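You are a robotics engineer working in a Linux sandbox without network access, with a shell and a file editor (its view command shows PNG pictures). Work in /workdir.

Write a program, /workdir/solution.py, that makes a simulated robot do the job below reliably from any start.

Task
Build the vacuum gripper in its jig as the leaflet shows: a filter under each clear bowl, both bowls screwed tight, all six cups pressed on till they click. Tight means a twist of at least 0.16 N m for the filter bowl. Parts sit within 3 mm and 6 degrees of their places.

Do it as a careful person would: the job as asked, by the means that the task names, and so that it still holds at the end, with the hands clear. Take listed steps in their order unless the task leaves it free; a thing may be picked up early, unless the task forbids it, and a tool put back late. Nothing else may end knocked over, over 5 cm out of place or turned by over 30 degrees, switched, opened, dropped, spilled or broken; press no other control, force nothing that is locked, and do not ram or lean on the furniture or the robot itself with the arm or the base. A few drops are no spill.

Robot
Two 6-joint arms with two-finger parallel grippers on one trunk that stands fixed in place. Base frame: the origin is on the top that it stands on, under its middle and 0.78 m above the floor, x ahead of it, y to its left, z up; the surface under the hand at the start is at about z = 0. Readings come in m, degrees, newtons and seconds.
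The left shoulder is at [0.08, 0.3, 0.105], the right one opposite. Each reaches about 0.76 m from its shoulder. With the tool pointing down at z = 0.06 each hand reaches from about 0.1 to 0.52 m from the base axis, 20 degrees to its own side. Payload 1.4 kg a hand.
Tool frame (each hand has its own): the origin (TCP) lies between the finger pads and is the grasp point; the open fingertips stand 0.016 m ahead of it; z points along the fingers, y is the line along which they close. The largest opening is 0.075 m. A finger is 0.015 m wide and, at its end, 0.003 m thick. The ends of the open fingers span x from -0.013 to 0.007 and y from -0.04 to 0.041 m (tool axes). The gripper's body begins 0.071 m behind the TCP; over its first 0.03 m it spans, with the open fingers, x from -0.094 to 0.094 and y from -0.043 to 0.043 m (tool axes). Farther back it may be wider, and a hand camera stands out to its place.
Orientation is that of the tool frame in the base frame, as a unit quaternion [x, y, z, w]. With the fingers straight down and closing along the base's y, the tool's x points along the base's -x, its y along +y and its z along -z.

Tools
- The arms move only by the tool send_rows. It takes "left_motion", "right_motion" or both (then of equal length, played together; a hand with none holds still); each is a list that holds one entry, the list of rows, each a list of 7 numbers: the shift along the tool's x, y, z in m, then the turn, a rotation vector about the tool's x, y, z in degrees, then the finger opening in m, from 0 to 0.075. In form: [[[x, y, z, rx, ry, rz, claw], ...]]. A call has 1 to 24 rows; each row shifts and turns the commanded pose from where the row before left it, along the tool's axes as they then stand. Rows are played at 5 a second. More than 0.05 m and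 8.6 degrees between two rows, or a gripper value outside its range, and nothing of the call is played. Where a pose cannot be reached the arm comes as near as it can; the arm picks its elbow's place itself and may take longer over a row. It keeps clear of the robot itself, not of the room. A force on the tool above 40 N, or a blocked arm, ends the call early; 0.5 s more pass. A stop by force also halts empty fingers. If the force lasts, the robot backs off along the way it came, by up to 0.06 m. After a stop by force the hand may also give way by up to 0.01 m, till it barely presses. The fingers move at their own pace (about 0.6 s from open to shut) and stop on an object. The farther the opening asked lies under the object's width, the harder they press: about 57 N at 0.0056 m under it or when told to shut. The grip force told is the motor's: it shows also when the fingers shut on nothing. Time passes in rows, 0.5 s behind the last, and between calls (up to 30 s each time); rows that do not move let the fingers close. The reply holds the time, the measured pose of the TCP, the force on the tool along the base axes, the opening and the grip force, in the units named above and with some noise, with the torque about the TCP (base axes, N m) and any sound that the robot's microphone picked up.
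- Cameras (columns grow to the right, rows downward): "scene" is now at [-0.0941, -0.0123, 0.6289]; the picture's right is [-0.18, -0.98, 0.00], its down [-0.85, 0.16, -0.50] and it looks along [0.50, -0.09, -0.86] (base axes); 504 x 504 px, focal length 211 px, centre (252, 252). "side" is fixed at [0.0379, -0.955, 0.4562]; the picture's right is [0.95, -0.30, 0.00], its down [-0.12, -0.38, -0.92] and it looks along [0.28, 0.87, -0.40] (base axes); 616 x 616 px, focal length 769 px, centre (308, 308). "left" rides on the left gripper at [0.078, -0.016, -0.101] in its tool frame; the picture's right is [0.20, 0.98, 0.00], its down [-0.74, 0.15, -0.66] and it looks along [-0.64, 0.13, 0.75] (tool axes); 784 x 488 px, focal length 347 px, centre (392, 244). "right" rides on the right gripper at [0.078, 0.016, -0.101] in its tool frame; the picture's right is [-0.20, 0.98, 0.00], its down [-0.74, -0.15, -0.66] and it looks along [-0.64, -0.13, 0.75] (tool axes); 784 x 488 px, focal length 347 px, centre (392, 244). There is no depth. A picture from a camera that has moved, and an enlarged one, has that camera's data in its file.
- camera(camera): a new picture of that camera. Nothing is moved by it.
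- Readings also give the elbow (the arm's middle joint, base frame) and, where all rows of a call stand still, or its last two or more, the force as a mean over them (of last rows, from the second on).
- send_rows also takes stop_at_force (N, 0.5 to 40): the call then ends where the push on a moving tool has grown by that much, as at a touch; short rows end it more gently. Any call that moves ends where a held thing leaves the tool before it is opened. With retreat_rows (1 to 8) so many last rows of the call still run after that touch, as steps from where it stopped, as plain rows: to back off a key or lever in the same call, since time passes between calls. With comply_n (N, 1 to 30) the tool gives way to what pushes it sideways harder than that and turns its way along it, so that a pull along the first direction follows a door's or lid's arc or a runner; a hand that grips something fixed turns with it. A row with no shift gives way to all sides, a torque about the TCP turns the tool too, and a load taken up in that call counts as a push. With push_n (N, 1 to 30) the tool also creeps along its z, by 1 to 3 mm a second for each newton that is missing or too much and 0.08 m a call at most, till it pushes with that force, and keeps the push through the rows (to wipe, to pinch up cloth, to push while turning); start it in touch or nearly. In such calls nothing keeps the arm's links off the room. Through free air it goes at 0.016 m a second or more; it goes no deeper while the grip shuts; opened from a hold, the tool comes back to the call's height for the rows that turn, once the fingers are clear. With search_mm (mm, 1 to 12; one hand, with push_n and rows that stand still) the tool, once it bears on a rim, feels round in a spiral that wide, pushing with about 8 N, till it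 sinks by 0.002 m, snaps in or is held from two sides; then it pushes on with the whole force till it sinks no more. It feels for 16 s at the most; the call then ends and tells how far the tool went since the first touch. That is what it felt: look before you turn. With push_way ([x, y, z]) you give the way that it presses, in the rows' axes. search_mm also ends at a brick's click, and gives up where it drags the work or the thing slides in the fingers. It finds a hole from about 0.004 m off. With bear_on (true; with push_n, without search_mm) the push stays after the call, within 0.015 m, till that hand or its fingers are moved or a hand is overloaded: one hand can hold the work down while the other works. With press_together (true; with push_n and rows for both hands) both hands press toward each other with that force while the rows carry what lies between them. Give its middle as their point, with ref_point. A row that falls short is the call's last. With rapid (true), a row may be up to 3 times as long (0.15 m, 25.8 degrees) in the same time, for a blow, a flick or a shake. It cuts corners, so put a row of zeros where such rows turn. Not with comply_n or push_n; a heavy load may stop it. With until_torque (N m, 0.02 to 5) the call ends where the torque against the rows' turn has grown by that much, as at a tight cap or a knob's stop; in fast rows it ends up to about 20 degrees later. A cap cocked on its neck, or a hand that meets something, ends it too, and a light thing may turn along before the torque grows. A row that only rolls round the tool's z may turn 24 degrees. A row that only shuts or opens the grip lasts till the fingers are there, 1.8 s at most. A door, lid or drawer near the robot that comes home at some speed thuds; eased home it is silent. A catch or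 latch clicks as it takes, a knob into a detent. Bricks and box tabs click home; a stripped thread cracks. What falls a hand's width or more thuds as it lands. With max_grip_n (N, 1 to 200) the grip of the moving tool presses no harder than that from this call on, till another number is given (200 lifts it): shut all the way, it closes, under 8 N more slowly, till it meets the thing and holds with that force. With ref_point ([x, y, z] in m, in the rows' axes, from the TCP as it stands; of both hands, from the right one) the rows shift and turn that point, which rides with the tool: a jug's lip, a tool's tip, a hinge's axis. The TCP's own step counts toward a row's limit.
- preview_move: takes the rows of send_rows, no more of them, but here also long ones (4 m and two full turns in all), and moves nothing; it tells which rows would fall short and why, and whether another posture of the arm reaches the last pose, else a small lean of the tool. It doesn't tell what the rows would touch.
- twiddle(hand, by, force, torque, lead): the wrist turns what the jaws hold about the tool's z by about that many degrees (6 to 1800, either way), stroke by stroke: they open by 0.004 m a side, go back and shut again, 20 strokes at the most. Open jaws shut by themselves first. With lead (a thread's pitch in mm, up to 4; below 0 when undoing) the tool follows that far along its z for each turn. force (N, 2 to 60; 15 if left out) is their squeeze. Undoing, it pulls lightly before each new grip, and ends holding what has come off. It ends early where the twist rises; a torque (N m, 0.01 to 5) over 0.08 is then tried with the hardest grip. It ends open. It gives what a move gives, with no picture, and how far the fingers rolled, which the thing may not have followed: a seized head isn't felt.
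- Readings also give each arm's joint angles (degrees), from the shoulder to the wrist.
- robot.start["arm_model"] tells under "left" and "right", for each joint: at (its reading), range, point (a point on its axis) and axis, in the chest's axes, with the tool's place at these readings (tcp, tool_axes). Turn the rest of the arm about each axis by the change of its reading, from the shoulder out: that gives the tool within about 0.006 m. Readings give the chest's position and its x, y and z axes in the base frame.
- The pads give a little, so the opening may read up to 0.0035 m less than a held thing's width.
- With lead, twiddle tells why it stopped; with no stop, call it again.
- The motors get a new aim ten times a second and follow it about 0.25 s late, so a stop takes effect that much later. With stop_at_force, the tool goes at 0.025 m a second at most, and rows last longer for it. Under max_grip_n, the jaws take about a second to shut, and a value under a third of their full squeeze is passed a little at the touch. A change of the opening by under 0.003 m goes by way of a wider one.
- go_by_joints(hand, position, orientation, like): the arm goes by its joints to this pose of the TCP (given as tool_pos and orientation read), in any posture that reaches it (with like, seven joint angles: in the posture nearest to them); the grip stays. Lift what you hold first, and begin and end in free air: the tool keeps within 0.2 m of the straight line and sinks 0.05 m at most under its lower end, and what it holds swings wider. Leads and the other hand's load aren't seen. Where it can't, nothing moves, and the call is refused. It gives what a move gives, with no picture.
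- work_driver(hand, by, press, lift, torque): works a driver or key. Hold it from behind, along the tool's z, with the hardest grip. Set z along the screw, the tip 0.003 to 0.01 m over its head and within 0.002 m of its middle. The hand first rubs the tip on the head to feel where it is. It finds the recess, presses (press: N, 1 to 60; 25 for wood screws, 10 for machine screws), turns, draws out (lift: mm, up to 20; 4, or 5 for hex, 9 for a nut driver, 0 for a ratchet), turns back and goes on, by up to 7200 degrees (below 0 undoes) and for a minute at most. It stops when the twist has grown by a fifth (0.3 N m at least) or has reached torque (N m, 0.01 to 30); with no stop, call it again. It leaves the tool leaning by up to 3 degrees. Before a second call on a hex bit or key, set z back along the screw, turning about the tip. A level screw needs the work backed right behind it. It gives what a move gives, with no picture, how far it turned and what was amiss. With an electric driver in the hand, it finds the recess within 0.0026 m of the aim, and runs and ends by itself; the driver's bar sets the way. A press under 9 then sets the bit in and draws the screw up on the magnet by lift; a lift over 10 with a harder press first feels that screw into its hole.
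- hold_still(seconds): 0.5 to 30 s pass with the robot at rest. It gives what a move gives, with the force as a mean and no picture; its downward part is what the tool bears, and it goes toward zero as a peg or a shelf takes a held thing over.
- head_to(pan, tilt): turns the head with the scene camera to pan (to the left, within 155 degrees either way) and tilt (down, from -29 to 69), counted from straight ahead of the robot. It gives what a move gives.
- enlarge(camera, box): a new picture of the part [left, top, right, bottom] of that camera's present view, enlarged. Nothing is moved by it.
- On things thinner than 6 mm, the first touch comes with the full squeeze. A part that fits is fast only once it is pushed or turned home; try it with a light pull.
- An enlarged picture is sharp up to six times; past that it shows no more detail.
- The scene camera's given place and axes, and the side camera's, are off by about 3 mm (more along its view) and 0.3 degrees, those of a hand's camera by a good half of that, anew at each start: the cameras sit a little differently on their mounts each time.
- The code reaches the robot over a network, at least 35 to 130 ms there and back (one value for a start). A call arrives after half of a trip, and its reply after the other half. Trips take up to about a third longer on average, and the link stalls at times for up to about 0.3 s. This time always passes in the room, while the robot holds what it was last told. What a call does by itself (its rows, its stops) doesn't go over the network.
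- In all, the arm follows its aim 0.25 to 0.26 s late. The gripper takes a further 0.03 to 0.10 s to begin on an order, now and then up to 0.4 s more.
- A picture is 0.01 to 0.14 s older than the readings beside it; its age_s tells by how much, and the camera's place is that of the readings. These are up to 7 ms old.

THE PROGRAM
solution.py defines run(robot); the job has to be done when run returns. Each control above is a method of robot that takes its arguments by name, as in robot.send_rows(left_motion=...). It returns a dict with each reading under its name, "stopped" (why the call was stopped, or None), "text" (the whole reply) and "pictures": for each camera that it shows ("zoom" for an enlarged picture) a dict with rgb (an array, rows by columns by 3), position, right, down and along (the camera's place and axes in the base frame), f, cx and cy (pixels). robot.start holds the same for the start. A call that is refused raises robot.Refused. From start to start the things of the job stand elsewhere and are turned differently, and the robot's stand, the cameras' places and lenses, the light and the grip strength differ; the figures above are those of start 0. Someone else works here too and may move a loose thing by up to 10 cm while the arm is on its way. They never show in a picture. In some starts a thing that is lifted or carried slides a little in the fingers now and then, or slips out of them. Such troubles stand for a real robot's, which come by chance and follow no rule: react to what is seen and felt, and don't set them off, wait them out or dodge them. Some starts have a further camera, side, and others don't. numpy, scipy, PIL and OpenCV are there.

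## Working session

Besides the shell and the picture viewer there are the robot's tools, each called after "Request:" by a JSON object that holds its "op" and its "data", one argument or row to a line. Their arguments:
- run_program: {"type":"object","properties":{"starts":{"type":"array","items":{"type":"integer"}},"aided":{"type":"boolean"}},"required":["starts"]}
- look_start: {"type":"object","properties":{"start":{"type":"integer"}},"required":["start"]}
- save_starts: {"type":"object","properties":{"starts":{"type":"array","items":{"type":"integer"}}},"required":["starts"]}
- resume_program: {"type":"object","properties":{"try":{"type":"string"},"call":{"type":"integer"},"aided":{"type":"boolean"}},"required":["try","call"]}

Start 0 reads:
time_s: 0.0
left_tool_pos: [0.3943, 0.2956, 0.1162]
left_orientation: [0.0, 1.0, -0.004, -0.013]
left_wrist_force: [0.1, 0.4, 0.2]
left_moment: [0.01, 0.03, 0.03]
left_gripper_width: 0.0749
left_gripper_force: 0.1
left_joint angles: [0.5, 25.3, 0.0, 75.9, 80.4, 89.6, 0.5]
left_elbow: [0.193, 0.299, 0.3442]
right_tool_pos: [0.3968, -0.2963, 0.121]
right_orientation: [0.002, 1.0, 0.003, -0.016]
right_wrist_force: [-0.1, 0.4, -0.4]
right_moment: [-0.01, -0.01, 0.02]
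right_gripper_width: 0.0749
right_gripper_force: 0.0
right_joint angles: [0.4, 26.3, 0.0, 73.4, 82.2, 89.6, 0.6]
right_elbow: [0.1969, -0.299, 0.342]
chest position: [-0.0, 0.0001, 0.1049]
chest axes: [[1.0, 0.0, 0.0], [0.0, 1.0, 0.0], [0.0, 0.0, 1.0]]
head pan, tilt: [-10.6, 59.7]
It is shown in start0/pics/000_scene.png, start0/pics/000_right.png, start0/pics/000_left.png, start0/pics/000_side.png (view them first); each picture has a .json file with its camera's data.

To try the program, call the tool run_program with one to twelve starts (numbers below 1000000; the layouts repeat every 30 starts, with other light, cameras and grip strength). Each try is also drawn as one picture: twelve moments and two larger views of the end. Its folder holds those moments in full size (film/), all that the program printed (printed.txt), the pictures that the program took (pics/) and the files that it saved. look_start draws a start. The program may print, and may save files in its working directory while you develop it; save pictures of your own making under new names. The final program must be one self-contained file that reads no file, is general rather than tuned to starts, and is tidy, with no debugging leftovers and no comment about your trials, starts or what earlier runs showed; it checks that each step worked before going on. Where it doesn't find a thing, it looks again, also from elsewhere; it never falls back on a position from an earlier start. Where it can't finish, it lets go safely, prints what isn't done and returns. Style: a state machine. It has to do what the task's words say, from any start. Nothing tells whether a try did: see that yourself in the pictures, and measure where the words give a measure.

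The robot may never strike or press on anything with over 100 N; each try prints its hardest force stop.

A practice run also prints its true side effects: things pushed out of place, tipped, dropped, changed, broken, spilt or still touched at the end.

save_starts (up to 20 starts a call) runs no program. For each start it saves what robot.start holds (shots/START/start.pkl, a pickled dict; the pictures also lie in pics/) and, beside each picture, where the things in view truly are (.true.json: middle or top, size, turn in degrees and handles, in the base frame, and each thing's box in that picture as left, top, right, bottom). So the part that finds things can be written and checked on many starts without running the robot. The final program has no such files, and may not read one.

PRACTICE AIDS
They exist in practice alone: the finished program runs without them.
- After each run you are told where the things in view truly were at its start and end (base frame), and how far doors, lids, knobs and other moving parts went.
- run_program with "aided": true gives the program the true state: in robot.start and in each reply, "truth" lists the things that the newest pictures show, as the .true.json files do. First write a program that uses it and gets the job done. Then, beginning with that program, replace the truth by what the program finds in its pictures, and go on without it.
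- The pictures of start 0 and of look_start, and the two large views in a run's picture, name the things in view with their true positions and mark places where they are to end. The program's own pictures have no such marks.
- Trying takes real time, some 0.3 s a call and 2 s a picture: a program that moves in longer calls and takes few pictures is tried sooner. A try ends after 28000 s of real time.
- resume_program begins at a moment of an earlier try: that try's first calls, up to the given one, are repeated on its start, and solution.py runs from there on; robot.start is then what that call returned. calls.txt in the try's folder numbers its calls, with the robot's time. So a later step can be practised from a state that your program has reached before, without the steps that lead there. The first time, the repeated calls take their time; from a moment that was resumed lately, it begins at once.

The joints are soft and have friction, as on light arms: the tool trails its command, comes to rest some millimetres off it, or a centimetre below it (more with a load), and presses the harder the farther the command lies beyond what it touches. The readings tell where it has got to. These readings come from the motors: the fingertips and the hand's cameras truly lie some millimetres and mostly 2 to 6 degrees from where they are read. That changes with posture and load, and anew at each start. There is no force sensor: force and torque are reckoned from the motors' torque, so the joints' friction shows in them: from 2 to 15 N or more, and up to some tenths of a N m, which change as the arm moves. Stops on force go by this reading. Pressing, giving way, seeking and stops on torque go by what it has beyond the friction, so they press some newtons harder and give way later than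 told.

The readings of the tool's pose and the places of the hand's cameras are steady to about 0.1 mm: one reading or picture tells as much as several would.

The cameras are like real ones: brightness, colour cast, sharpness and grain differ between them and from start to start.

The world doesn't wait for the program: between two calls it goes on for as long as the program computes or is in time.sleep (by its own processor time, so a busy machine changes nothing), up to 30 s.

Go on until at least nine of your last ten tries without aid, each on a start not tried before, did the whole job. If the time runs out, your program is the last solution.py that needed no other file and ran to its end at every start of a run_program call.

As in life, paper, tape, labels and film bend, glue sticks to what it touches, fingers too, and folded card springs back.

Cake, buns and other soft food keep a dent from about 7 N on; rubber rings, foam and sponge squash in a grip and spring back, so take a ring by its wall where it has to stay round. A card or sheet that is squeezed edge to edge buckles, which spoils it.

```bash
cd /workdir; ls -laR . | head -50; cat start0/pics/*.json; nproc; free -g; python3 -V
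```

```text
.:
total 16
drwxr-xr-x  4 agent agent 4096 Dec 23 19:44 .
drwxr-xr-x 22 root  root  4096 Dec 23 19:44 ..
drwxr-xr-x  2 agent agent 4096 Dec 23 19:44 pics
drwxr-xr-x  3 agent agent 4096 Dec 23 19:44 start0

./pics:
total 8
drwxr-xr-x 2 agent agent 4096 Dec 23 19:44 .
drwxr-xr-x 4 agent agent 4096 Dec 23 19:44 ..

./start0:
total 12
drwxr-xr-x 3 agent agent 4096 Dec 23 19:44 .
drwxr-xr-x 4 agent agent 4096 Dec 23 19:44 ..
drwxr-xr-x 2 agent agent 4096 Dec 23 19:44 pics

./start0/pics:
total 1920
drwxr-xr-x 2 agent agent   4096 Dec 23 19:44 .
drwxr-xr-x 3 agent agent   4096 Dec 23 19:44 ..
-rw-r--r-- 1 agent agent    197 Jan  1  1970 000_left.json
-rw-r--r-- 1 agent agent 551998 Jan  1  1970 000_left.png
-rw-r--r-- 1 agent agent    200 Jan  1  1970 000_right.json
-rw-r--r-- 1 agent agent 454469 Jan  1  1970 000_right.png
-rw-r--r-- 1 agent agent    201 Jan  1  1970 000_scene.json
-rw-r--r-- 1 agent agent 410341 Jan  1  1970 000_scene.png
-rw-r--r-- 1 agent agent    198 Jan  1  1970 000_side.json
-rw-r--r-- 1 agent agent 517933 Jan  1  1970 000_side.png
{"position": [0.3199, 0.2821, 0.2194], "right": [-0.2042, 0.979, -0.0005], "down": [0.7552, 0.1578, 0.6363], "along": [0.623, 0.1295, -0.7715], "f": 346.7, "cx": 392.0, "cy": 244.0, "age_s": 0.071}{"position": [0.3218, -0.2805, 0.2241], "right": [0.205, 0.9787, -0.0002], "down": [0.7587, -0.1588, 0.6318], "along": [0.6183, -0.1296, -0.7751], "f": 346.7, "cx": 392.0, "cy": 244.0, "age_s": 0.084}{"position": [-0.0941, -0.0123, 0.6289], "right": [-0.1831, -0.9831, 0.0], "down": [-0.8488, 0.1581, -0.5044], "along": [0.4959, -0.0924, -0.8634], "f": 210.7, "cx": 252.0, "cy": 252.0, "age_s": 0.073}{"position": [0.0379, -0.955, 0.4562], "right": [0.9524, -0.3048, 0.0], "down": [-0.1212, -0.3785, -0.9176], "along": [0.2797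, 0.8739, -0.3975], "f": 769.3, "cx": 308.0, "cy": 308.0, "age_s": 0.086}2
               total        used        free      shared  buff/cache   available
Mem:               3           0           3           0           0           3
Swap:              0           0           0
Python 3.13.15
```

View /workdir/start0/pics/000_scene.png

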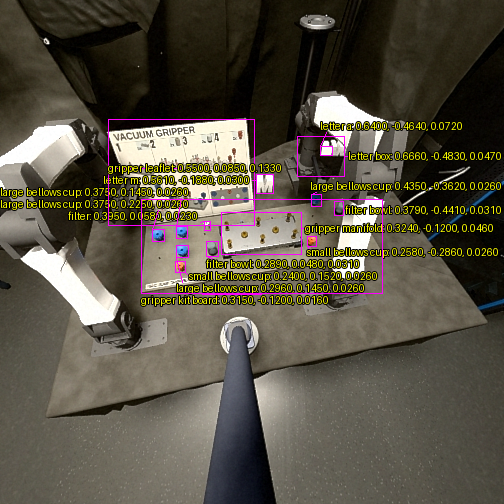

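View /workdir/start0/pics/000_right.png

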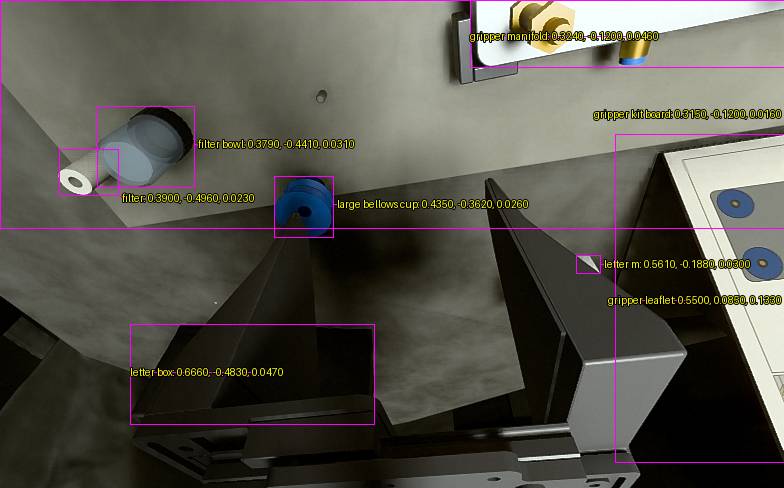

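View /workdir/start0/pics/000_left.png

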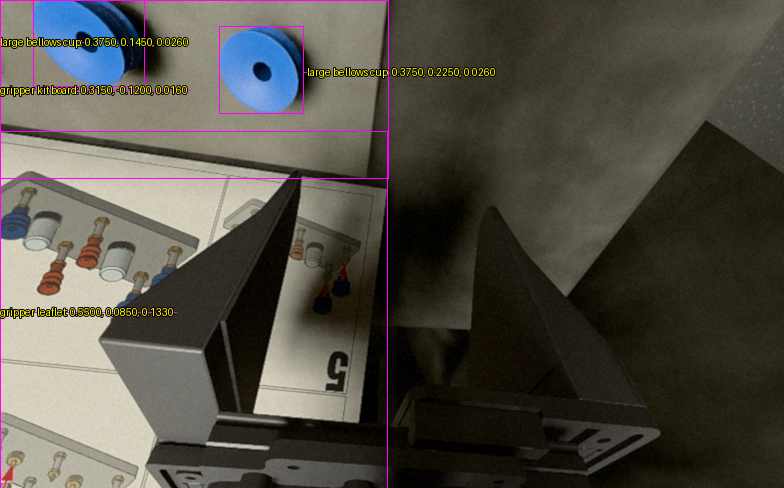

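View /workdir/start0/pics/000_side.png

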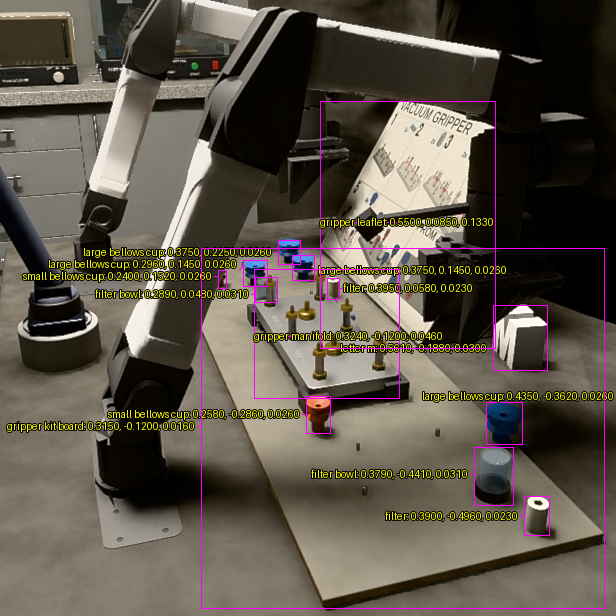

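Request:
{"op": "save_starts", "data": {
  "starts": [0,1,2,3,4,5,6,7,8,9,10,11,12,13,14,15,16,17,18,19]
}}

```text
shots/0: start.pkl, pics/000_scene.true.json, pics/000_right.true.json, pics/000_left.true.json, pics/000_side.true.json
shots/1: start.pkl, pics/000_scene.true.json, pics/000_right.true.json, pics/000_left.true.json, pics/000_side.true.json
shots/2: start.pkl, pics/000_scene.true.json, pics/000_right.true.json, pics/000_left.true.json, pics/000_side.true.json
shots/3: start.pkl, pics/000_scene.true.json, pics/000_right.true.json, pics/000_left.true.json, pics/000_side.true.json
shots/4: start.pkl, pics/000_scene.true.json, pics/000_right.true.json, pics/000_left.true.json, pics/000_side.true.json
shots/5: start.pkl, pics/000_scene.true.json, pics/000_right.true.json, pics/000_left.true.json, pics/000_side.true.json
shots/6: start.pkl, pics/000_scene.true.json, pics/000_right.true.json, pics/000_left.true.json, pics/000_side.true.json
shots/7: start.pkl, pics/000_scene.true.json, pics/000_right.true.json, pics/000_left.true.json, pics/000_side.true.json
shots/8: start.pkl, pics/000_scene.true.json, pics/000_right.true.json, pics/000_left.true.json, pics/000_side.true.json
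shots/9: start.pkl, pics/000_scene.true.json, pics/000_right.true.json, pics/000_left.true.json, pics/000_side.true.json
shots/10: start.pkl, pics/000_scene.true.json, pics/000_right.true.json, pics/000_left.true.json, pics/000_side.true.json
shots/11: start.pkl, pics/000_scene.true.json, pics/000_right.true.json, pics/000_left.true.json, pics/000_side.true.json
shots/12: start.pkl, pics/000_scene.true.json, pics/000_right.true.json, pics/000_left.true.json, pics/000_side.true.json
shots/13: start.pkl, pics/000_scene.true.json, pics/000_right.true.json, pics/000_left.true.json, pics/000_side.true.json
shots/14: start.pkl, pics/000_scene.true.json, pics/000_right.true.json, pics/000_left.true.json, pics/000_side.true.json
shots/15: start.pkl, pics/000_scene.true.json, pics/000_right.true.json, pics/000_left.true.json, pics/000_side.true.json
shots/16: start.pkl, pics/000_scene.true.json, pics/000_right.true.json, pics/000_left.true.json, pics/000_side.true.json
shots/17: start.pkl, pics/000_scene.true.json, pics/000_right.true.json, pics/000_left.true.json, pics/000_side.true.json
shots/18: start.pkl, pics/000_scene.true.json, pics/000_right.true.json, pics/000_left.true.json, pics/000_side.true.json
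shots/19: start.pkl, pics/000_scene.true.json, pics/000_right.true.json, pics/000_left.true.json, pics/000_side.true.json
```

Request:
{"op": "save_starts", "data": {
  "starts": [20,21,22,23,24,25,26,27,28,29]
}}

```text
shots/20: start.pkl, pics/000_scene.true.json, pics/000_right.true.json, pics/000_left.true.json, pics/000_side.true.json
shots/21: start.pkl, pics/000_scene.true.json, pics/000_right.true.json, pics/000_left.true.json, pics/000_side.true.json
shots/22: start.pkl, pics/000_scene.true.json, pics/000_right.true.json, pics/000_left.true.json, pics/000_side.true.json
shots/23: start.pkl, pics/000_scene.true.json, pics/000_right.true.json, pics/000_left.true.json, pics/000_side.true.json
shots/24: start.pkl, pics/000_scene.true.json, pics/000_right.true.json, pics/000_left.true.json, pics/000_side.true.json
shots/25: start.pkl, pics/000_scene.true.json, pics/000_right.true.json, pics/000_left.true.json, pics/000_side.true.json
shots/26: start.pkl, pics/000_scene.true.json, pics/000_right.true.json, pics/000_left.true.json, pics/000_side.true.json
shots/27: start.pkl, pics/000_scene.true.json, pics/000_right.true.json, pics/000_left.true.json, pics/000_side.true.json
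shots/28: start.pkl, pics/000_scene.true.json, pics/000_right.true.json, pics/000_left.true.json, pics/000_side.true.json
shots/29: start.pkl, pics/000_scene.true.json, pics/000_right.true.json, pics/000_left.true.json, pics/000_side.true.json
```

```bash
cd /workdir; ls shots/0 shots/0/pics; cat shots/0/pics/000_scene.true.json; echo; python3 -c "
import pickle
d=pickle.load(open('shots/0/start.pkl','rb'))
for k,v in d.items():
    if k=='pictures':
        for c,p in v.items(): print(c,{a:(b if a!='rgb' else b.shape) for a,b in p.items()})
    else: print(k,repr(v))
"
```

```text
shots/0:
pics
start.pkl

shots/0/pics:
000_left.json
000_left.png
000_left.true.json
000_right.json
000_right.png
000_right.true.json
000_scene.json
000_scene.png
000_scene.true.json
000_side.json
000_side.png
000_side.true.json
{"time_s": 0.0, "things": [{"name": "filter", "centre": [0.395, 0.058, 0.023], "size": [0.018, 0.017, 0.028], "yaw": -29.0, "tilt": 0, "foot_top_z": [0.009, 0.037], "box": [204, 221, 210, 230]}, {"name": "filter", "centre": [0.39, -0.496, 0.023], "size": [0.018, 0.017, 0.028], "yaw": 119.0, "tilt": 0, "foot_top_z": [0.009, 0.037]}, {"name": "filter bowl", "centre": [0.289, 0.048, 0.031], "size": [0.032, 0.032, 0.044], "yaw": 50.0, "tilt": 0, "foot_top_z": [0.009, 0.053], "box": [206, 241, 218, 256]}, {"name": "filter bowl", "centre": [0.379, -0.441, 0.031], "size": [0.032, 0.032, 0.044], "yaw": 47.0, "tilt": 0, "foot_top_z": [0.009, 0.053], "box": [334, 201, 343, 215]}, {"name": "large bellows cup", "centre": [0.375, 0.225, 0.026], "size": [0.036, 0.036, 0.034], "yaw": -90.0, "tilt": 0, "foot_top_z": [0.009, 0.043], "box": [152, 229, 164, 241]}, {"name": "small bellows cup", "centre": [0.24, 0.152, 0.026], "size": [0.025, 0.025, 0.034], "yaw": 124.0, "tilt": 0, "foot_top_z":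 [0.009, 0.043], "box": [175, 261, 185, 272]}, {"name": "large bellows cup", "centre": [0.375, 0.145, 0.026], "size": [0.036, 0.036, 0.034], "yaw": -90.0, "tilt": 0, "foot_top_z": [0.009, 0.043], "box": [176, 226, 187, 238]}, {"name": "large bellows cup", "centre": [0.296, 0.145, 0.026], "size": [0.036, 0.036, 0.034], "yaw": 81.0, "tilt": 0, "foot_top_z": [0.009, 0.043], "box": [176, 245, 188, 257]}, {"name": "small bellows cup", "centre": [0.258, -0.286, 0.026], "size": [0.025, 0.025, 0.034], "yaw": -168.0, "tilt": 0, "foot_top_z": [0.009, 0.043], "box": [307, 236, 316, 246]}, {"name": "large bellows cup", "centre": [0.435, -0.362, 0.026], "size": [0.036, 0.036, 0.034], "yaw": 119.0, "tilt": 0, "foot_top_z": [0.009, 0.043], "box": [311, 194, 321, 206]}, {"name": "gripper manifold", "centre": [0.324, -0.12, 0.046], "size": [0.26, 0.128, 0.073], "yaw": -90.0, "tilt": 0, "foot_top_z": [0.01, 0.083], "box": [221, 212, 301, 254]}, {"name": "letter m", "centre": [0.561, -0.188, 0.03], "size": [0.063, 0.04, 0.06], "yaw": -98.0, "tilt": 0, "foot_top_z": [0.0, 0.06], "box": [256, 174, 273, 193]}, {"name": "gripper kit board", "centre": [0.315, -0.12, 0.016], "size": [0.8, 0.26, 0.032], "yaw": -90.0, "tilt": 0, "foot_top_z": [0.0, 0.032], "box": [141, 199, 382, 293]}, {"name": "gripper leaflet", "centre": [0.55, 0.085, 0.133], "size": [0.42, 0.193, 0.265], "yaw": -90.0, "tilt": 0, "foot_top_z": [0.0, 0.265], "box": [108, 119, 254, 225]}, {"name": "letter a", "centre": [0.64, -0.464, 0.072], "size": [0.064, 0.04, 0.06], "yaw": -11.0, "tilt": 0, "foot_top_z": [0.042, 0.102], "box": [320, 146, 332, 155]}, {"name": "letter box", "centre": [0.666, -0.483, 0.047], "size": [0.221, 0.14, 0.094], "yaw": -102.0, "tilt": 0, "foot_top_z": [0.0, 0.094], "box": [297, 136, 344, 176]}]}
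stopped None
text 'time_s: 0.0\nleft_tool_pos: [0.3943, 0.2956, 0.1162]\nleft_orientation: [0.0, 1.0, -0.004, -0.013]\nleft_wrist_force: [0.1, 0.4, 0.2]\nleft_moment: [0.01, 0.03, 0.03]\nleft_gripper_width: 0.0749\nleft_gripper_force: 0.1\nleft_joint angles: [0.5, 25.3, 0.0, 75.9, 80.4, 89.6, 0.5]\nleft_elbow: [0.193, 0.299, 0.3442]\nright_tool_pos: [0.3968, -0.2963, 0.121]\nright_orientation: [0.002, 1.0, 0.003, -0.016]\nright_wrist_force: [-0.1, 0.4, -0.4]\nright_moment: [-0.01, -0.01, 0.02]\nright_gripper_width: 0.0749\nright_gripper_force: 0.0\nright_joint angles: [0.4, 26.3, 0.0, 73.4, 82.2, 89.6, 0.6]\nright_elbow: [0.1969, -0.299, 0.342]\nchest position: [-0.0, 0.0001, 0.1049]\nchest axes: [[1.0, 0.0, 0.0], [0.0, 1.0, 0.0], [0.0, 0.0, 1.0]]\nhead pan, tilt: [-10.6, 59.7]'
time_s 0.0
left_tool_pos [0.3943, 0.2956, 0.1162]
left_orientation [0.0, 1.0, -0.004, -0.013]
left_wrist_force [0.1, 0.4, 0.2]
left_moment [0.01, 0.03, 0.03]
left_gripper_width 0.0749
left_gripper_force 0.1
left_joint angles [0.5, 25.3, 0.0, 75.9, 80.4, 89.6, 0.5]
left_elbow [0.193, 0.299, 0.3442]
right_tool_pos [0.3968, -0.2963, 0.121]
right_orientation [0.002, 1.0, 0.003, -0.016]
right_wrist_force [-0.1, 0.4, -0.4]
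right_moment [-0.01, -0.01, 0.02]
right_gripper_width 0.0749
right_gripper_force 0.0
right_joint angles [0.4, 26.3, 0.0, 73.4, 82.2, 89.6, 0.6]
right_elbow [0.1969, -0.299, 0.342]
chest position [-0.0, 0.0001, 0.1049]
chest axes [[1.0, 0.0, 0.0], [0.0, 1.0, 0.0], [0.0, 0.0, 1.0]]
head pan, tilt [-10.6, 59.7]
scene {'position': array([-0.0941, -0.0123,  0.6289]), 'right': array([-0.1831, -0.9831,  0.    ]), 'down': array([-0.8488,  0.1581, -0.5044]), 'along': array([ 0.4959, -0.0924, -0.8634]), 'f': 210.7, 'cx': 252.0, 'cy': 252.0, 'age_s': 0.073, 'rgb': (504, 504, 3)}
right {'position': array([ 0.3218, -0.2805,  0.2241]), 'right': array([ 2.050e-01,  9.787e-01, -2.000e-04]), 'down': array([ 0.7587, -0.1588,  0.6318]), 'along': array([ 0.6183, -0.1296, -0.7751]), 'f': 346.7, 'cx': 392.0, 'cy': 244.0, 'age_s': 0.084, 'rgb': (488, 784, 3)}
left {'position': array([0.3199, 0.2821, 0.2194]), 'right': array([-2.042e-01,  9.790e-01, -5.000e-04]), 'down': array([0.7552, 0.1578, 0.6363]), 'along': array([ 0.623 ,  0.1295, -0.7715]), 'f': 346.7, 'cx': 392.0, 'cy': 244.0, 'age_s': 0.071, 'rgb': (488, 784, 3)}
side {'position': array([ 0.0379, -0.955 ,  0.4562]), 'right': array([ 0.9524, -0.3048,  0.    ]), 'down': array([-0.1212, -0.3785, -0.9176]), 'along': array([ 0.2797,  0.8739, -0.3975]), 'f': 769.3, 'cx': 308.0, 'cy': 308.0, 'age_s': 0.086, 'rgb': (616, 616, 3)}
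arm_model {'left': {'at': [0.52, 25.25, 0.0, 75.89, 80.37, 89.62, 0.5], 'range': [[-148.0, 173.0], [-88.0, 118.0], [0.0, 0.0], [2.0, 175.0], [-88.0, 88.0], [2.0, 178.0], [-118.0, 118.0]], 'point': [[0.06, 0.3, -0.0409], [0.08, 0.2998, 0.0], [0.08, 0.2998, 0.0], [0.1926, 0.2988, 0.2388], [0.4446, 0.2965, 0.2503], [0.4821, 0.2962, 0.1753], [0.4417, 0.2963, 0.1411]], 'axis': [[0.0, 0.0, -1.0], [0.0091, 1.0, 0.0], [0.0, 0.0, 0.0], [0.0091, 1.0, 0.0], [0.0091, 1.0, 0.0], [0.9996, -0.009, -0.0264], [0.0264, 0.0064, 0.9996]], 'slides': [False, False, False, False, False, False, False], 'tcp': [0.3943, 0.2955, 0.0113], 'tool_axes': [[-0.9997, 0.0004, 0.0264], [0.0002, 1.0, -0.0064], [-0.0264, -0.0064, -0.9996]]}, 'right': {'at': [0.4, 26.28, 0.0, 73.38, 82.18, 89.65, 0.61], 'range': [[-148.0, 173.0], [-88.0, 118.0], [0.0, 0.0], [2.0, 175.0], [-88.0, 88.0], [2.0, 178.0], [-118.0, 118.0]], 'point': [[0.06, -0.3, -0.0409], [0.08, -0.2998, 0.0], [0.08, -0.2998, 0.0], [0.1969, -0.299, 0.2367], [0.4485, -0.2973, 0.2548], [0.4856, -0.297, 0.1795], [0.445, -0.2971, 0.1455]], 'axis': [[0.0, 0.0, 1.0], [-0.007, 1.0, 0.0], [0.0, 0.0, 0.0], [-0.007, 1.0, 0.0], [-0.007, 1.0, 0.0], [-0.9995, -0.007, 0.0322], [-0.0322, 0.0059, -0.9995]], 'slides': [False, False, False, False, False, False, False], 'tcp': [0.3968, -0.2962, 0.016], 'tool_axes': [[-0.9995, 0.0037, 0.0322], [0.0039, 1.0, 0.0058], [-0.0322, 0.0059, -0.9995]]}}
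```

```bash
cd /workdir; python3 -c "
import json,glob,pickle
for s in range(30):
    T={}
    for f in glob.glob(f'shots/{s}/pics/*.true.json'):
        for t in json.load(open(f))['things']:
            T[(t['name'],tuple(t['centre']))]=t
    d=pickle.load(open(f'shots/{s}/start.pkl','rb'))
    print('---',s,list(d['pictures']),d['head pan, tilt'],d['left_tool_pos'],d['right_tool_pos'],d['chest position'], 'scene',d['pictures']['scene']['position'],d['pictures']['scene']['f'],d['pictures']['left']['f'],d['pictures']['right']['f'])
    for k in sorted(T):
        t=T[k]
        print('   ',t['name'],t['centre'],t['size'],t['yaw'],t['tilt'])
" > all.txt; head -120 all.txt; grep -e '---' all.txt
```

```text
--- 0 ['scene', 'right', 'left', 'side'] [-10.6, 59.7] [0.3943, 0.2956, 0.1162] [0.3968, -0.2963, 0.121] [-0.0, 0.0001, 0.1049] scene [-0.0941 -0.0123  0.6289] 210.7 346.7 346.7
    filter [0.39, -0.496, 0.023] [0.018, 0.017, 0.028] 119.0 0
    filter [0.395, 0.058, 0.023] [0.018, 0.017, 0.028] -29.0 0
    filter bowl [0.289, 0.048, 0.031] [0.032, 0.032, 0.044] 50.0 0
    filter bowl [0.379, -0.441, 0.031] [0.032, 0.032, 0.044] 47.0 0
    gripper kit board [0.315, -0.12, 0.016] [0.8, 0.26, 0.032] -90.0 0
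    gripper leaflet [0.55, 0.085, 0.133] [0.42, 0.193, 0.265] -90.0 0
    gripper manifold [0.324, -0.12, 0.046] [0.26, 0.128, 0.073] -90.0 0
    large bellows cup [0.296, 0.145, 0.026] [0.036, 0.036, 0.034] 81.0 0
    large bellows cup [0.375, 0.145, 0.026] [0.036, 0.036, 0.034] -90.0 0
    large bellows cup [0.375, 0.225, 0.026] [0.036, 0.036, 0.034] -90.0 0
    large bellows cup [0.435, -0.362, 0.026] [0.036, 0.036, 0.034] 119.0 0
    letter a [0.64, -0.464, 0.072] [0.064, 0.04, 0.06] -11.0 0
    letter box [0.666, -0.483, 0.047] [0.221, 0.14, 0.094] -102.0 0
    letter m [0.561, -0.188, 0.03] [0.063, 0.04, 0.06] -98.0 0
    small bellows cup [0.24, 0.152, 0.026] [0.025, 0.025, 0.034] 124.0 0
    small bellows cup [0.258, -0.286, 0.026] [0.025, 0.025, 0.034] -168.0 0
--- 1 ['scene', 'right', 'left', 'side'] [-12.9, 54.5] [0.3962, 0.2959, 0.115] [0.3973, -0.2962, 0.1207] [-0.0003, -0.0003, 0.1051] scene [-0.0892 -0.0163  0.6353] 208.4 346.7 346.7
    filter [0.274, 0.055, 0.023] [0.018, 0.017, 0.028] -77.0 0
    filter [0.287, -0.338, 0.023] [0.018, 0.017, 0.028] -86.0 0
    filter bowl [0.152, -0.176, 0.031] [0.032, 0.032, 0.044] -14.0 0
    filter bowl [0.382, -0.244, 0.031] [0.032, 0.032, 0.044] -90.0 0
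    gripper kit board [0.265, -0.12, 0.016] [0.8, 0.26, 0.032] -90.0 0
    gripper leaflet [0.5, 0.085, 0.133] [0.42, 0.193, 0.265] -90.0 0
    gripper manifold [0.274, -0.12, 0.046] [0.26, 0.128, 0.073] -90.0 0
    large bellows cup [0.204, 0.148, 0.026] [0.036, 0.036, 0.034] 171.0 0
    large bellows cup [0.325, 0.145, 0.026] [0.036, 0.036, 0.034] -90.0 0
    large bellows cup [0.325, 0.225, 0.026] [0.036, 0.036, 0.034] -90.0 0
    large bellows cup [0.368, -0.325, 0.026] [0.036, 0.036, 0.034] -17.0 0
    letter a [0.59, -0.464, 0.072] [0.064, 0.04, 0.06] -11.0 0
    letter box [0.616, -0.483, 0.047] [0.221, 0.14, 0.094] -102.0 0
    letter m [0.511, -0.188, 0.03] [0.063, 0.04, 0.06] -98.0 0
    small bellows cup [0.198, 0.224, 0.026] [0.025, 0.025, 0.034] -153.0 0
    small bellows cup [0.361, -0.502, 0.026] [0.025, 0.025, 0.034] -19.0 0
--- 2 ['scene', 'right', 'left', 'side'] [-10.1, 51.9] [0.3982, 0.296, 0.1201] [0.3974, -0.2968, 0.1206] [0.0, -0.0001, 0.105] scene [-0.086  -0.0131  0.6385] 216.1 346.7 346.7
    capital letter s [0.642, -0.368, 0.072] [0.053, 0.04, 0.06] -105.0 0
    filter [0.193, -0.382, 0.023] [0.018, 0.017, 0.028] -56.0 0
    filter [0.373, 0.028, 0.023] [0.018, 0.017, 0.028] -137.0 0
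    filter bowl [0.177, -0.034, 0.031] [0.032, 0.032, 0.044] -95.0 0
    filter bowl [0.363, -0.383, 0.031] [0.032, 0.032, 0.044] -109.0 0
    gripper leaflet [0.5, 0.135, 0.133] [0.42, 0.193, 0.265] -90.0 0
    large bellows cup [0.206, 0.222, 0.026] [0.036, 0.036, 0.034] 75.0 0
    large bellows cup [0.325, 0.195, 0.026] [0.036, 0.036, 0.034] -90.0 0
    large bellows cup [0.325, 0.275, 0.026] [0.036, 0.036, 0.034] -90.0 0
    large bellows cup [0.349, -0.44, 0.026] [0.036, 0.036, 0.034] -118.0 0
    letter a [0.59, -0.414, 0.072] [0.064, 0.04, 0.06] -11.0 0
    letter box [0.616, -0.433, 0.047] [0.221, 0.14, 0.094] -102.0 0
    letter m [0.511, -0.138, 0.03] [0.063, 0.04, 0.06] -98.0 0
    letter r [0.591, -0.354, 0.072] [0.057, 0.04, 0.06] -101.0 0
    small bellows cup [0.256, 0.226, 0.026] [0.025, 0.025, 0.034] 93.0 0
    small bellows cup [0.268, -0.305, 0.026] [0.025, 0.025, 0.034] 103.0 0
--- 3 ['scene', 'right', 'left', 'side'] [-4.6, 61.4] [0.3971, 0.2963, 0.1154] [0.3979, -0.2959, 0.1206] [0.0, 0.0, 0.1051] scene [-0.0952 -0.0052  0.6269] 203.9 346.7 346.7
    filter [0.346, -0.384, 0.023] [0.018, 0.017, 0.028] -32.0 0
    filter [0.428, -0.059, 0.023] [0.018, 0.017, 0.028] -125.0 0
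    filter bowl [0.2, -0.116, 0.031] [0.032, 0.032, 0.044] -176.0 0
    filter bowl [0.427, -0.399, 0.031] [0.032, 0.032, 0.044] -60.0 0
    gripper kit board [0.315, -0.17, 0.016] [0.8, 0.26, 0.032] -90.0 0
    gripper leaflet [0.55, 0.035, 0.133] [0.42, 0.193, 0.265] -90.0 0
    gripper manifold [0.324, -0.17, 0.046] [0.26, 0.128, 0.073] -90.0 0
    large bellows cup [0.295, 0.175, 0.026] [0.036, 0.036, 0.034] -90.0 0
    large bellows cup [0.375, 0.095, 0.026] [0.036, 0.036, 0.034] -90.0 0
    large bellows cup [0.375, 0.175, 0.026] [0.036, 0.036, 0.034] -90.0 0
    large bellows cup [0.436, -0.291, 0.026] [0.036, 0.036, 0.034] 94.0 0
    letter a [0.64, -0.514, 0.072] [0.064, 0.04, 0.06] -11.0 0
    letter m [0.561, -0.238, 0.03] [0.063, 0.04, 0.06] -98.0 0
    letter r [0.641, -0.454, 0.072] [0.057, 0.04, 0.06] -101.0 0
    small bellows cup [0.295, 0.095, 0.026] [0.025, 0.025, 0.034] -90.0 0
    small bellows cup [0.444, -0.244, 0.026] [0.025, 0.025, 0.034] -95.0 0
--- 4 ['scene', 'right', 'left', 'side'] [3.3, 59.2] [0.3969, 0.2955, 0.1252] [0.3976, -0.2955, 0.1266] [-0.0, -0.0, 0.1049] scene [-0.0926  0.0039  0.6295] 210.6 346.7 346.7
    capital letter s [0.692, -0.318, 0.072] [0.053, 0.04, 0.06] -105.0 0
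    filter [0.354, 0.148, 0.023] [0.018, 0.017, 0.028] -43.0 0
    filter [0.425, -0.028, 0.023] [0.018, 0.017, 0.028] -114.0 0
    filter bowl [0.401, 0.166, 0.031] [0.032, 0.032, 0.044] 14.0 0
    filter bowl [0.432, -0.152, 0.031] [0.032, 0.032, 0.044] 91.0 0
    gripper leaflet [0.55, 0.185, 0.133] [0.42, 0.193, 0.265] -90.0 0
    large bellows cup [0.295, 0.325, 0.026] [0.036, 0.036, 0.034] -90.0 0
    large bellows cup [0.375, 0.245, 0.026] [0.036, 0.036, 0.034] -90.0 0
    large bellows cup [0.375, 0.325, 0.026] [0.036, 0.036, 0.034] -90.0 0
    large bellows cup [0.47, -0.324, 0.016] [0.036, 0.036, 0.034] -114.0 86
    letter a [0.64, -0.364, 0.072] [0.064, 0.04, 0.06] -11.0 0
    letter box [0.666, -0.383, 0.047] [0.221, 0.14, 0.094] -102.0 0
    letter m [0.561, -0.088, 0.03] [0.063, 0.04, 0.06] -98.0 0
    letter r [0.641, -0.304, 0.072] [0.057, 0.04, 0.06] -101.0 0
    small bellows cup [0.292, 0.271, 0.026] [0.025, 0.025, 0.034] 177.0 0
    small bellows cup [0.363, -0.274, 0.026] [0.025, 0.025, 0.034] -95.0 0
--- 5 ['scene', 'right', 'left', 'side'] [-1.8, 53.2] [0.397, 0.2965, 0.1155] [0.3975, -0.2961, 0.1204] [0.0, -0.0002, 0.1051] scene [-0.0861 -0.0023  0.637 ] 192.5 346.7 346.7
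    filter [0.419, -0.187, 0.023] [0.018, 0.017, 0.028] -138.0 0
    filter [0.434, -0.149, 0.023] [0.018, 0.017, 0.028] 10.0 0
    filter bowl [0.208, 0.026, 0.031] [0.032, 0.032, 0.044] -72.0 0
    filter bowl [0.519, -0.369, 0.022] [0.032, 0.032, 0.044] -24.0 0
    gripper kit board [0.315, -0.12, 0.016] [0.8, 0.26, 0.032] -90.0 0
    gripper leaflet [0.55, 0.085, 0.133] [0.42, 0.193, 0.265] -90.0 0
    gripper manifold [0.324, -0.12, 0.046] [0.26, 0.128, 0.073] -90.0 0
    large bellows cup [0.277, 0.189, 0.026] [0.036, 0.036, 0.034] -151.0 0
    large bellows cup [0.375, 0.145, 0.026] [0.036, 0.036, 0.034] -90.0 0
    large bellows cup [0.375, 0.225, 0.026] [0.036, 0.036, 0.034] -90.0 0
    large bellows cup [0.543, -0.268, 0.017] [0.036, 0.036, 0.034] -172.0 0
    letter a [0.64, -0.464, 0.072] [0.064, 0.04, 0.06] -11.0 0
    letter m [0.561, -0.188, 0.03] [0.063, 0.04, 0.06] -98.0 0
    letter r [0.641, -0.404, 0.072] [0.057, 0.04, 0.06] -101.0 0
    small bellows cup [0.33, 0.151, 0.026] [0.025, 0.025, 0.034] -175.0 0
    small bellows cup [0.476, -0.206, 0.017] [0.025, 0.025, 0.034] -15.0 0
--- 6 ['scene', 'right', 'left', 'side'] [-15.2, 53.6] [0.3968, 0.296, 0.1163] [0.2647, -0.4727, 0.1194] [-0.0, -0.0, 0.1049] scene [-0.0888 -0.0193  0.6361] 232.5 346.7 346.7
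    filter [0.27, 0.039, 0.023] [0.018, 0.017, 0.028] 171.0 0
    filter [0.361, -0.435, 0.023] [0.018, 0.017, 0.028] -61.0 0
    filter bowl [0.294, -0.473, 0.031] [0.032, 0.032, 0.044] -124.0 0
    filter bowl [0.367, 0.089, 0.031] [0.032, 0.032, 0.044] -124.0 0
    gripper leaflet [0.502, 0.085, 0.133] [0.42, 0.193, 0.265] -91.0 0
    gripper manifold [0.274, -0.12, 0.046] [0.26, 0.128, 0.073] -90.0 0
    large bellows cup [0.197, 0.157, 0.026] [0.036, 0.036, 0.034] 124.0 0
    large bellows cup [0.325, 0.145, 0.026] [0.036, 0.036, 0.034] -90.0 0
    large bellows cup [0.325, 0.225, 0.026] [0.036, 0.036, 0.034] -90.0 0
    large bellows cup [0.394, -0.224, 0.026] [0.036, 0.036, 0.034] 137.0 0
    letter a [0.59, -0.464, 0.072] [0.064, 0.04, 0.06] -11.0 0
    letter box [0.616, -0.483, 0.047] [0.221, 0.14, 0.094] -102.0 0
    letter r [0.591, -0.404, 0.072] [0.057, 0.04, 0.06] -101.0 0
    letter w [0.609, -0.534, 0.072] [0.076, 0.04, 0.06] -101.0 0
    small bellows cup [0.201, -0.378, 0.026] [0.025, 0.025, 0.034] -16.0 0
    small bellows cup [0.254, 0.167, 0.026] [0.025, 0.025, 0.034] 90.0 0
--- 7 ['scene', 'right', 'left', 'side'] [-7.3, 52.3] [0.3957, 0.296, 0.1151] [0.397, -0.2958, 0.1207] [-0.0001, 0.0001, 0.105] scene [-0.0857 -0.0096  0.6381] 221.1 346.7 346.7
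--- 0 ['scene', 'right', 'left', 'side'] [-10.6, 59.7] [0.3943, 0.2956, 0.1162] [0.3968, -0.2963, 0.121] [-0.0, 0.0001, 0.1049] scene [-0.0941 -0.0123  0.6289] 210.7 346.7 346.7
--- 1 ['scene', 'right', 'left', 'side'] [-12.9, 54.5] [0.3962, 0.2959, 0.115] [0.3973, -0.2962, 0.1207] [-0.0003, -0.0003, 0.1051] scene [-0.0892 -0.0163  0.6353] 208.4 346.7 346.7
--- 2 ['scene', 'right', 'left', 'side'] [-10.1, 51.9] [0.3982, 0.296, 0.1201] [0.3974, -0.2968, 0.1206] [0.0, -0.0001, 0.105] scene [-0.086  -0.0131  0.6385] 216.1 346.7 346.7
--- 3 ['scene', 'right', 'left', 'side'] [-4.6, 61.4] [0.3971, 0.2963, 0.1154] [0.3979, -0.2959, 0.1206] [0.0, 0.0, 0.1051] scene [-0.0952 -0.0052  0.6269] 203.9 346.7 346.7
--- 4 ['scene', 'right', 'left', 'side'] [3.3, 59.2] [0.3969, 0.2955, 0.1252] [0.3976, -0.2955, 0.1266] [-0.0, -0.0, 0.1049] scene [-0.0926  0.0039  0.6295] 210.6 346.7 346.7
--- 5 ['scene', 'right', 'left', 'side'] [-1.8, 53.2] [0.397, 0.2965, 0.1155] [0.3975, -0.2961, 0.1204] [0.0, -0.0002, 0.1051] scene [-0.0861 -0.0023  0.637 ] 192.5 346.7 346.7
--- 6 ['scene', 'right', 'left', 'side'] [-15.2, 53.6] [0.3968, 0.296, 0.1163] [0.2647, -0.4727, 0.1194] [-0.0, -0.0, 0.1049] scene [-0.0888 -0.0193  0.6361] 232.5 346.7 346.7
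--- 7 ['scene', 'right', 'left', 'side'] [-7.3, 52.3] [0.3957, 0.296, 0.1151] [0.397, -0.2958, 0.1207] [-0.0001, 0.0001, 0.105] scene [-0.0857 -0.0096  0.6381] 221.1 346.7 346.7
--- 8 ['scene', 'right', 'left', 'side'] [-23.6, 55.3] [0.3963, 0.2963, 0.1149] [0.3979, -0.2963, 0.1201] [0.0, 0.0001, 0.1049] scene [-0.0942 -0.0287  0.6342] 253.3 346.7 346.7
--- 9 ['scene', 'right', 'left', 'side'] [-10.5, 56.9] [0.3973, 0.2956, 0.1148] [0.3985, -0.296, 0.1204] [0.0, 0.0, 0.1049] scene [-0.0911 -0.0128  0.6323] 225.4 346.7 346.7
--- 10 ['scene', 'right', 'left', 'side'] [-11.0, 60.0] [0.3979, 0.2955, 0.1179] [0.3966, -0.2962, 0.1206] [-0.0, 0.0, 0.1049] scene [-0.0946 -0.0127  0.6286] 214.9 346.7 346.7
--- 11 ['scene', 'right', 'left', 'side'] [-9.3, 57.0] [0.3969, 0.2964, 0.1154] [0.3977, -0.2958, 0.1206] [-0.0, 0.0, 0.1049] scene [-0.091  -0.0113  0.6321] 222.1 346.7 346.7
--- 12 ['scene', 'right', 'left', 'side'] [-17.4, 46.5] [0.3987, 0.2958, 0.1145] [0.3983, -0.2964, 0.1199] [-0.0001, 0.0, 0.1049] scene [-0.0836 -0.024   0.6459] 187.9 346.7 346.7
--- 13 ['scene', 'right', 'left', 'side'] [-4.1, 55.3] [0.3983, 0.2962, 0.1192] [0.3956, -0.2966, 0.1237] [-0.0001, 0.0, 0.1048] scene [-0.0884 -0.0051  0.6342] 194.5 346.7 346.7
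--- 14 ['scene', 'right', 'left', 'side'] [-10.1, 58.9] [0.3961, 0.2957, 0.1166] [0.396, -0.296, 0.1223] [0.0001, -0.0, 0.1049] scene [-0.0932 -0.012   0.6299] 251.9 346.7 346.7
--- 15 ['scene', 'right', 'left', 'side'] [-7.2, 54.0] [0.3969, 0.2975, 0.1184] [0.3966, -0.296, 0.1212] [-0.0, -0.0001, 0.1052] scene [-0.0875 -0.0092  0.6359] 197.1 346.7 346.7
--- 16 ['scene', 'right', 'left', 'side'] [-21.2, 58.5] [0.3959, 0.2963, 0.1157] [0.3964, -0.2961, 0.1216] [0.0, -0.0001, 0.105] scene [-0.0963 -0.0247  0.6303] 234.6 346.7 346.7
--- 17 ['scene', 'right', 'left', 'side'] [-8.9, 62.0] [0.3955, 0.2955, 0.1146] [0.3976, -0.2958, 0.12] [0.0, -0.0001, 0.105] scene [-0.0964 -0.01    0.6263] 223.9 346.7 346.7
--- 18 ['scene', 'right', 'left', 'side'] [-18.5, 49.2] [0.3968, 0.2956, 0.115] [0.3974, -0.2959, 0.1204] [0.0002, -0.0001, 0.105] scene [-0.0862 -0.0246  0.6422] 216.1 346.7 346.7
--- 19 ['scene', 'right', 'left', 'side'] [-7.8, 54.1] [0.3956, 0.2957, 0.1149] [0.398, -0.2961, 0.1203] [-0.0001, 0.0001, 0.105] scene [-0.0877 -0.0098  0.6357] 193.9 346.7 346.7
--- 20 ['scene', 'right', 'left', 'side'] [-19.2, 60.6] [0.3957, 0.2956, 0.1149] [0.2298, -0.5051, 0.1194] [-0.0, 0.0001, 0.1049] scene [-0.0976 -0.0217  0.6279] 202.6 346.7 346.7
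--- 21 ['scene', 'right', 'left', 'side'] [-13.9, 57.7] [0.3969, 0.2957, 0.1154] [0.397, -0.2965, 0.1205] [0.0001, 0.0001, 0.105] scene [-0.0929 -0.0166  0.6313] 244.2 346.7 346.7
--- 22 ['scene', 'right', 'left', 'side'] [-18.2, 63.0] [0.3965, 0.2961, 0.1152] [0.1984, -0.5238, 0.1201] [0.0001, 0.0001, 0.1049] scene [-0.1    -0.0197  0.6252] 237.2 346.7 346.7
--- 23 ['scene', 'right', 'left', 'side'] [-19.2, 49.6] [0.3966, 0.2959, 0.1154] [0.217, -0.5124, 0.1199] [0.0001, -0.0, 0.105] scene [-0.0869 -0.0255  0.6417] 228.2 346.7 346.7
--- 24 ['scene', 'right', 'left', 'side'] [-7.5, 60.5] [0.3977, 0.2957, 0.1244] [0.3992, -0.296, 0.1266] [-0.0002, 0.0001, 0.105] scene [-0.0945 -0.0086  0.6279] 245.4 346.7 346.7
--- 25 ['scene', 'right', 'left', 'side'] [-13.5, 52.0] [0.3974, 0.2967, 0.1082] [0.2156, -0.5125, 0.1201] [-0.0001, 0.0001, 0.105] scene [-0.0869 -0.0176  0.6384] 240.1 346.7 346.7
--- 26 ['scene', 'right', 'left', 'side'] [-18.0, 49.7] [0.3956, 0.2966, 0.1161] [0.3956, -0.296, 0.1218] [0.0001, -0.0, 0.1049] scene [-0.0864 -0.0239  0.6415] 252.6 346.7 346.7
--- 27 ['scene', 'right', 'left', 'side'] [3.6, 55.0] [0.3969, 0.2954, 0.1253] [0.3975, -0.2965, 0.1258] [-0.0001, 0.0, 0.1051] scene [-0.0881  0.0046  0.6346] 191.9 346.7 346.7
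--- 28 ['scene', 'right', 'left', 'side'] [-1.0, 53.5] [0.3974, 0.2962, 0.1154] [0.3972, -0.2959, 0.1204] [-0.0001, -0.0, 0.1048] scene [-0.0863 -0.0012  0.6365] 193.6 346.7 346.7
--- 29 ['scene', 'right', 'left', 'side'] [-3.6, 50.6] [0.3935, 0.296, 0.1199] [0.397, -0.2961, 0.125] [-0.0, 0.0002, 0.1051] scene [-0.0837 -0.0048  0.6403] 194.7 346.7 346.7
```

```bash
cd /workdir; python3 -c "
import json,glob,pickle
for s in range(30):
    T={}
    for f in glob.glob(f'shots/{s}/pics/*.true.json'):
        for t in json.load(open(f))['things']:
            T[(t['name'],tuple(t['centre']))]=t
    out=[]
    ab={'filter':'F','filter bowl':'B','large bellows cup':'L','small bellows cup':'S','gripper manifold':'M','gripper leaflet':'leaf','gripper kit board':'K'}
    for k in sorted(T):
        t=T[k]
        if t['name'] in ab:
            c=t['centre']
            out.append(f\"{ab[t['name']]}({c[0]*1000:.0f},{c[1]*1000:.0f}\"+(f',z{c[2]*1000:.0f}' if t['foot_top_z'][0]<0.008 and ab[t['name']] in 'FBLS' else '')+(f',t{t[\"tilt\"]}' if t['tilt'] else '')+(f',yaw{t[\"yaw\"]:.0f}' if ab[t['name']] in ('M','leaf') else '')+')')
    print(s,' '.join(out))
print(set(t for s in range(30) for f in glob.glob(f'shots/{s}/pics/*.true.json') for t in [x['name'] for x in json.load(open(f))['things']]))
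"
```

```text
0 F(390,-496) F(395,58) B(289,48) B(379,-441) K(315,-120) leaf(550,85,yaw-90) M(324,-120,yaw-90) L(296,145) L(375,145) L(375,225) L(435,-362) S(240,152) S(258,-286)
1 F(274,55) F(287,-338) B(152,-176) B(382,-244) K(265,-120) leaf(500,85,yaw-90) M(274,-120,yaw-90) L(204,148) L(325,145) L(325,225) L(368,-325) S(198,224) S(361,-502)
2 F(193,-382) F(373,28) B(177,-34) B(363,-383) leaf(500,135,yaw-90) L(206,222) L(325,195) L(325,275) L(349,-440) S(256,226) S(268,-305)
3 F(346,-384) F(428,-59) B(200,-116) B(427,-399) K(315,-170) leaf(550,35,yaw-90) M(324,-170,yaw-90) L(295,175) L(375,95) L(375,175) L(436,-291) S(295,95) S(444,-244)
4 F(354,148) F(425,-28) B(401,166) B(432,-152) leaf(550,185,yaw-90) L(295,325) L(375,245) L(375,325) L(470,-324,z16,t86) S(292,271) S(363,-274)
5 F(419,-187) F(434,-149) B(208,26) B(519,-369,z22) K(315,-120) leaf(550,85,yaw-90) M(324,-120,yaw-90) L(277,189) L(375,145) L(375,225) L(543,-268,z17) S(330,151) S(476,-206,z17)
6 F(270,39) F(361,-435) B(294,-473) B(367,89) leaf(502,85,yaw-91) M(274,-120,yaw-90) L(197,157) L(325,145) L(325,225) L(394,-224) S(201,-378) S(254,167)
7 F(258,103) F(285,-439) B(260,216) B(446,-184,z22) leaf(500,135,yaw-90) L(194,279) L(264,-255) L(325,195) L(325,275) S(215,195) S(259,-362)
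8 F(248,-62) F(357,-566) B(173,-4) B(196,-547) K(265,-220) leaf(500,-15,yaw-90) M(274,-220,yaw-90) L(245,125) L(325,45) L(325,125) L(422,-369,z17) S(231,56) S(304,-554)
9 F(246,-439) F(311,91) B(208,59) B(247,-387) K(315,-70) leaf(550,135,yaw-90) M(324,-70,yaw-90) L(309,250) L(346,-370) L(375,195) L(375,275) S(257,203) S(300,-401)
10 F(315,20) F(323,-357) B(171,-210) B(394,-359) K(265,-170) leaf(501,35,yaw-90) M(274,-170,yaw-90) L(270,153) L(325,95) L(325,175) L(393,-423) S(221,113) S(392,-257)
11 F(366,-412) F(375,-213) B(238,46) B(384,-356) K(265,-170) leaf(500,35,yaw-90) M(274,-170,yaw-90) L(191,127) L(325,95) L(325,175) L(369,-256) S(191,-383) S(256,158)
12 F(292,-426) F(376,8) B(206,-83) B(410,-455) K(315,-170) leaf(550,35,yaw-90) M(324,-170,yaw-90) L(247,-499) L(301,134) L(375,95) L(375,175) S(244,148) S(365,-341)
13 F(352,94) F(471,-281,z14) B(202,-6) B(426,-129) K(315,-70) leaf(550,135,yaw-90) M(324,-70,yaw-90) L(253,246) L(375,195) L(375,275) L(383,-251) S(295,195) S(303,-442)
14 F(332,-452) F(365,70) B(304,227) B(416,-260) K(315,-120) leaf(550,85,yaw-90) M(324,-120,yaw-90) L(241,139) L(375,145) L(375,225) L(430,-180) S(295,145) S(311,-405)
15 F(259,-441) F(363,34) B(368,-84) B(391,-237) leaf(500,135,yaw-90) M(274,-70,yaw-90) L(268,267) L(325,195) L(325,275) L(388,-381) S(227,202) S(416,-178,z11,t87)
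16 F(418,-151) F(443,-433) B(208,83) B(302,-556) K(315,-220) leaf(550,-15,yaw-90) M(324,-220,yaw-90) L(304,139) L(375,45) L(375,125) L(443,-295) S(262,31) S(298,-607)
17 F(210,-423) F(366,45) B(174,228) B(388,-403) leaf(500,135,yaw-90) L(258,262) L(325,195) L(325,275) L(410,-176,z17) S(245,195) S(484,-209,z17)
18 F(419,-6) F(460,-222,z14) B(314,36) B(486,-274,z22) K(315,-170) leaf(550,35,yaw-90) M(324,-170,yaw-90) L(259,167) L(375,95) L(375,175) S(250,109) S(411,-531)
19 F(397,-384) F(426,-68) B(229,111) B(479,-284,z22) K(315,-170) leaf(550,35,yaw-90) M(324,-170,yaw-90) L(295,175) L(375,95) L(375,175) L(389,-492) S(322,126) S(466,-443,z11,t87)
20 F(390,-564) F(424,9) B(205,-66) B(336,-510) K(315,-170) leaf(550,35,yaw-90) M(324,-170,yaw-90) L(264,177) L(375,95) L(375,175) L(491,-235,z17) S(274,-426) S(276,97)
21 F(265,-456) F(474,-245,z9,t90) B(215,-105) B(389,-393) K(315,-120) leaf(550,85,yaw-90) M(324,-120,yaw-90) L(242,171) L(375,145) L(375,225) L(474,-192,z17) S(262,230) S(282,-507)
22 F(307,-485) F(363,-75) B(165,-180) B(337,-558) K(265,-170) leaf(500,35,yaw-90) M(274,-170,yaw-90) L(241,84) L(325,95) L(325,175) L(441,-420,z17) S(193,141) S(366,-471)
23 F(282,-511) F(426,-78) B(214,-172) B(392,-485) K(315,-170) leaf(550,35,yaw-90) M(324,-170,yaw-90) L(295,175) L(360,-422) L(375,95) L(375,175) S(246,117) S(341,-369)
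24 F(374,88) F(379,-234) B(214,39) B(431,-258) K(315,-70) leaf(550,135,yaw-90) M(324,-70,yaw-90) L(295,275) L(319,-259) L(375,195) L(375,275) S(295,195) S(311,-408)
25 F(409,-33) F(489,-500,z14) B(227,-84) B(530,-333,z22) K(315,-170) leaf(550,35,yaw-90) M(324,-170,yaw-90) L(248,174) L(375,95) L(375,175) L(400,-537) S(258,122) S(289,-496)
26 F(232,-9) F(377,-495) B(163,-102) B(254,-524) K(265,-170) leaf(500,35,yaw-90) M(274,-170,yaw-90) L(214,-354) L(245,175) L(325,95) L(325,175) S(255,124) S(287,-334)
27 F(342,167) F(469,-142,z14) B(212,-110) B(384,-395) leaf(550,185,yaw-90) L(247,338) L(268,-277) L(375,245) L(375,325) S(312,235) S(467,-321,z11,t87)
28 F(266,95) F(311,-242) B(239,275) B(420,-338) K(315,-70) leaf(550,135,yaw-90) M(324,-70,yaw-90) L(295,275) L(375,195) L(375,275) L(398,-447) S(243,222) S(317,-372)
29 F(386,-398) F(427,28) B(221,114) B(283,-348) leaf(550,185,yaw-90) L(320,259) L(375,245) L(375,325) L(426,-325) S(246,240) S(353,-250)
{'letter m', 'letter w', 'filter bowl', 'capital letter s', 'filter', 'large bellows cup', 'letter r', 'gripper leaflet', 'gripper kit board', 'letter a', 'gripper manifold', 'letter box', 'small bellows cup'}
```

```bash
cd /workdir; mkdir -p v; python3 -c "
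import pickle,numpy as np
from PIL import Image
ims=[]
for s in range(12):
    d=pickle.load(open(f'shots/{s}/start.pkl','rb'))
    ims.append(d['pictures']['scene']['rgb'][60:400])
rows=[np.hstack(ims[i:i+3]) for i in range(0,12,3)]
Image.fromarray(np.vstack(rows)).save('v/a.png')
"
```

```text
(no output)
```

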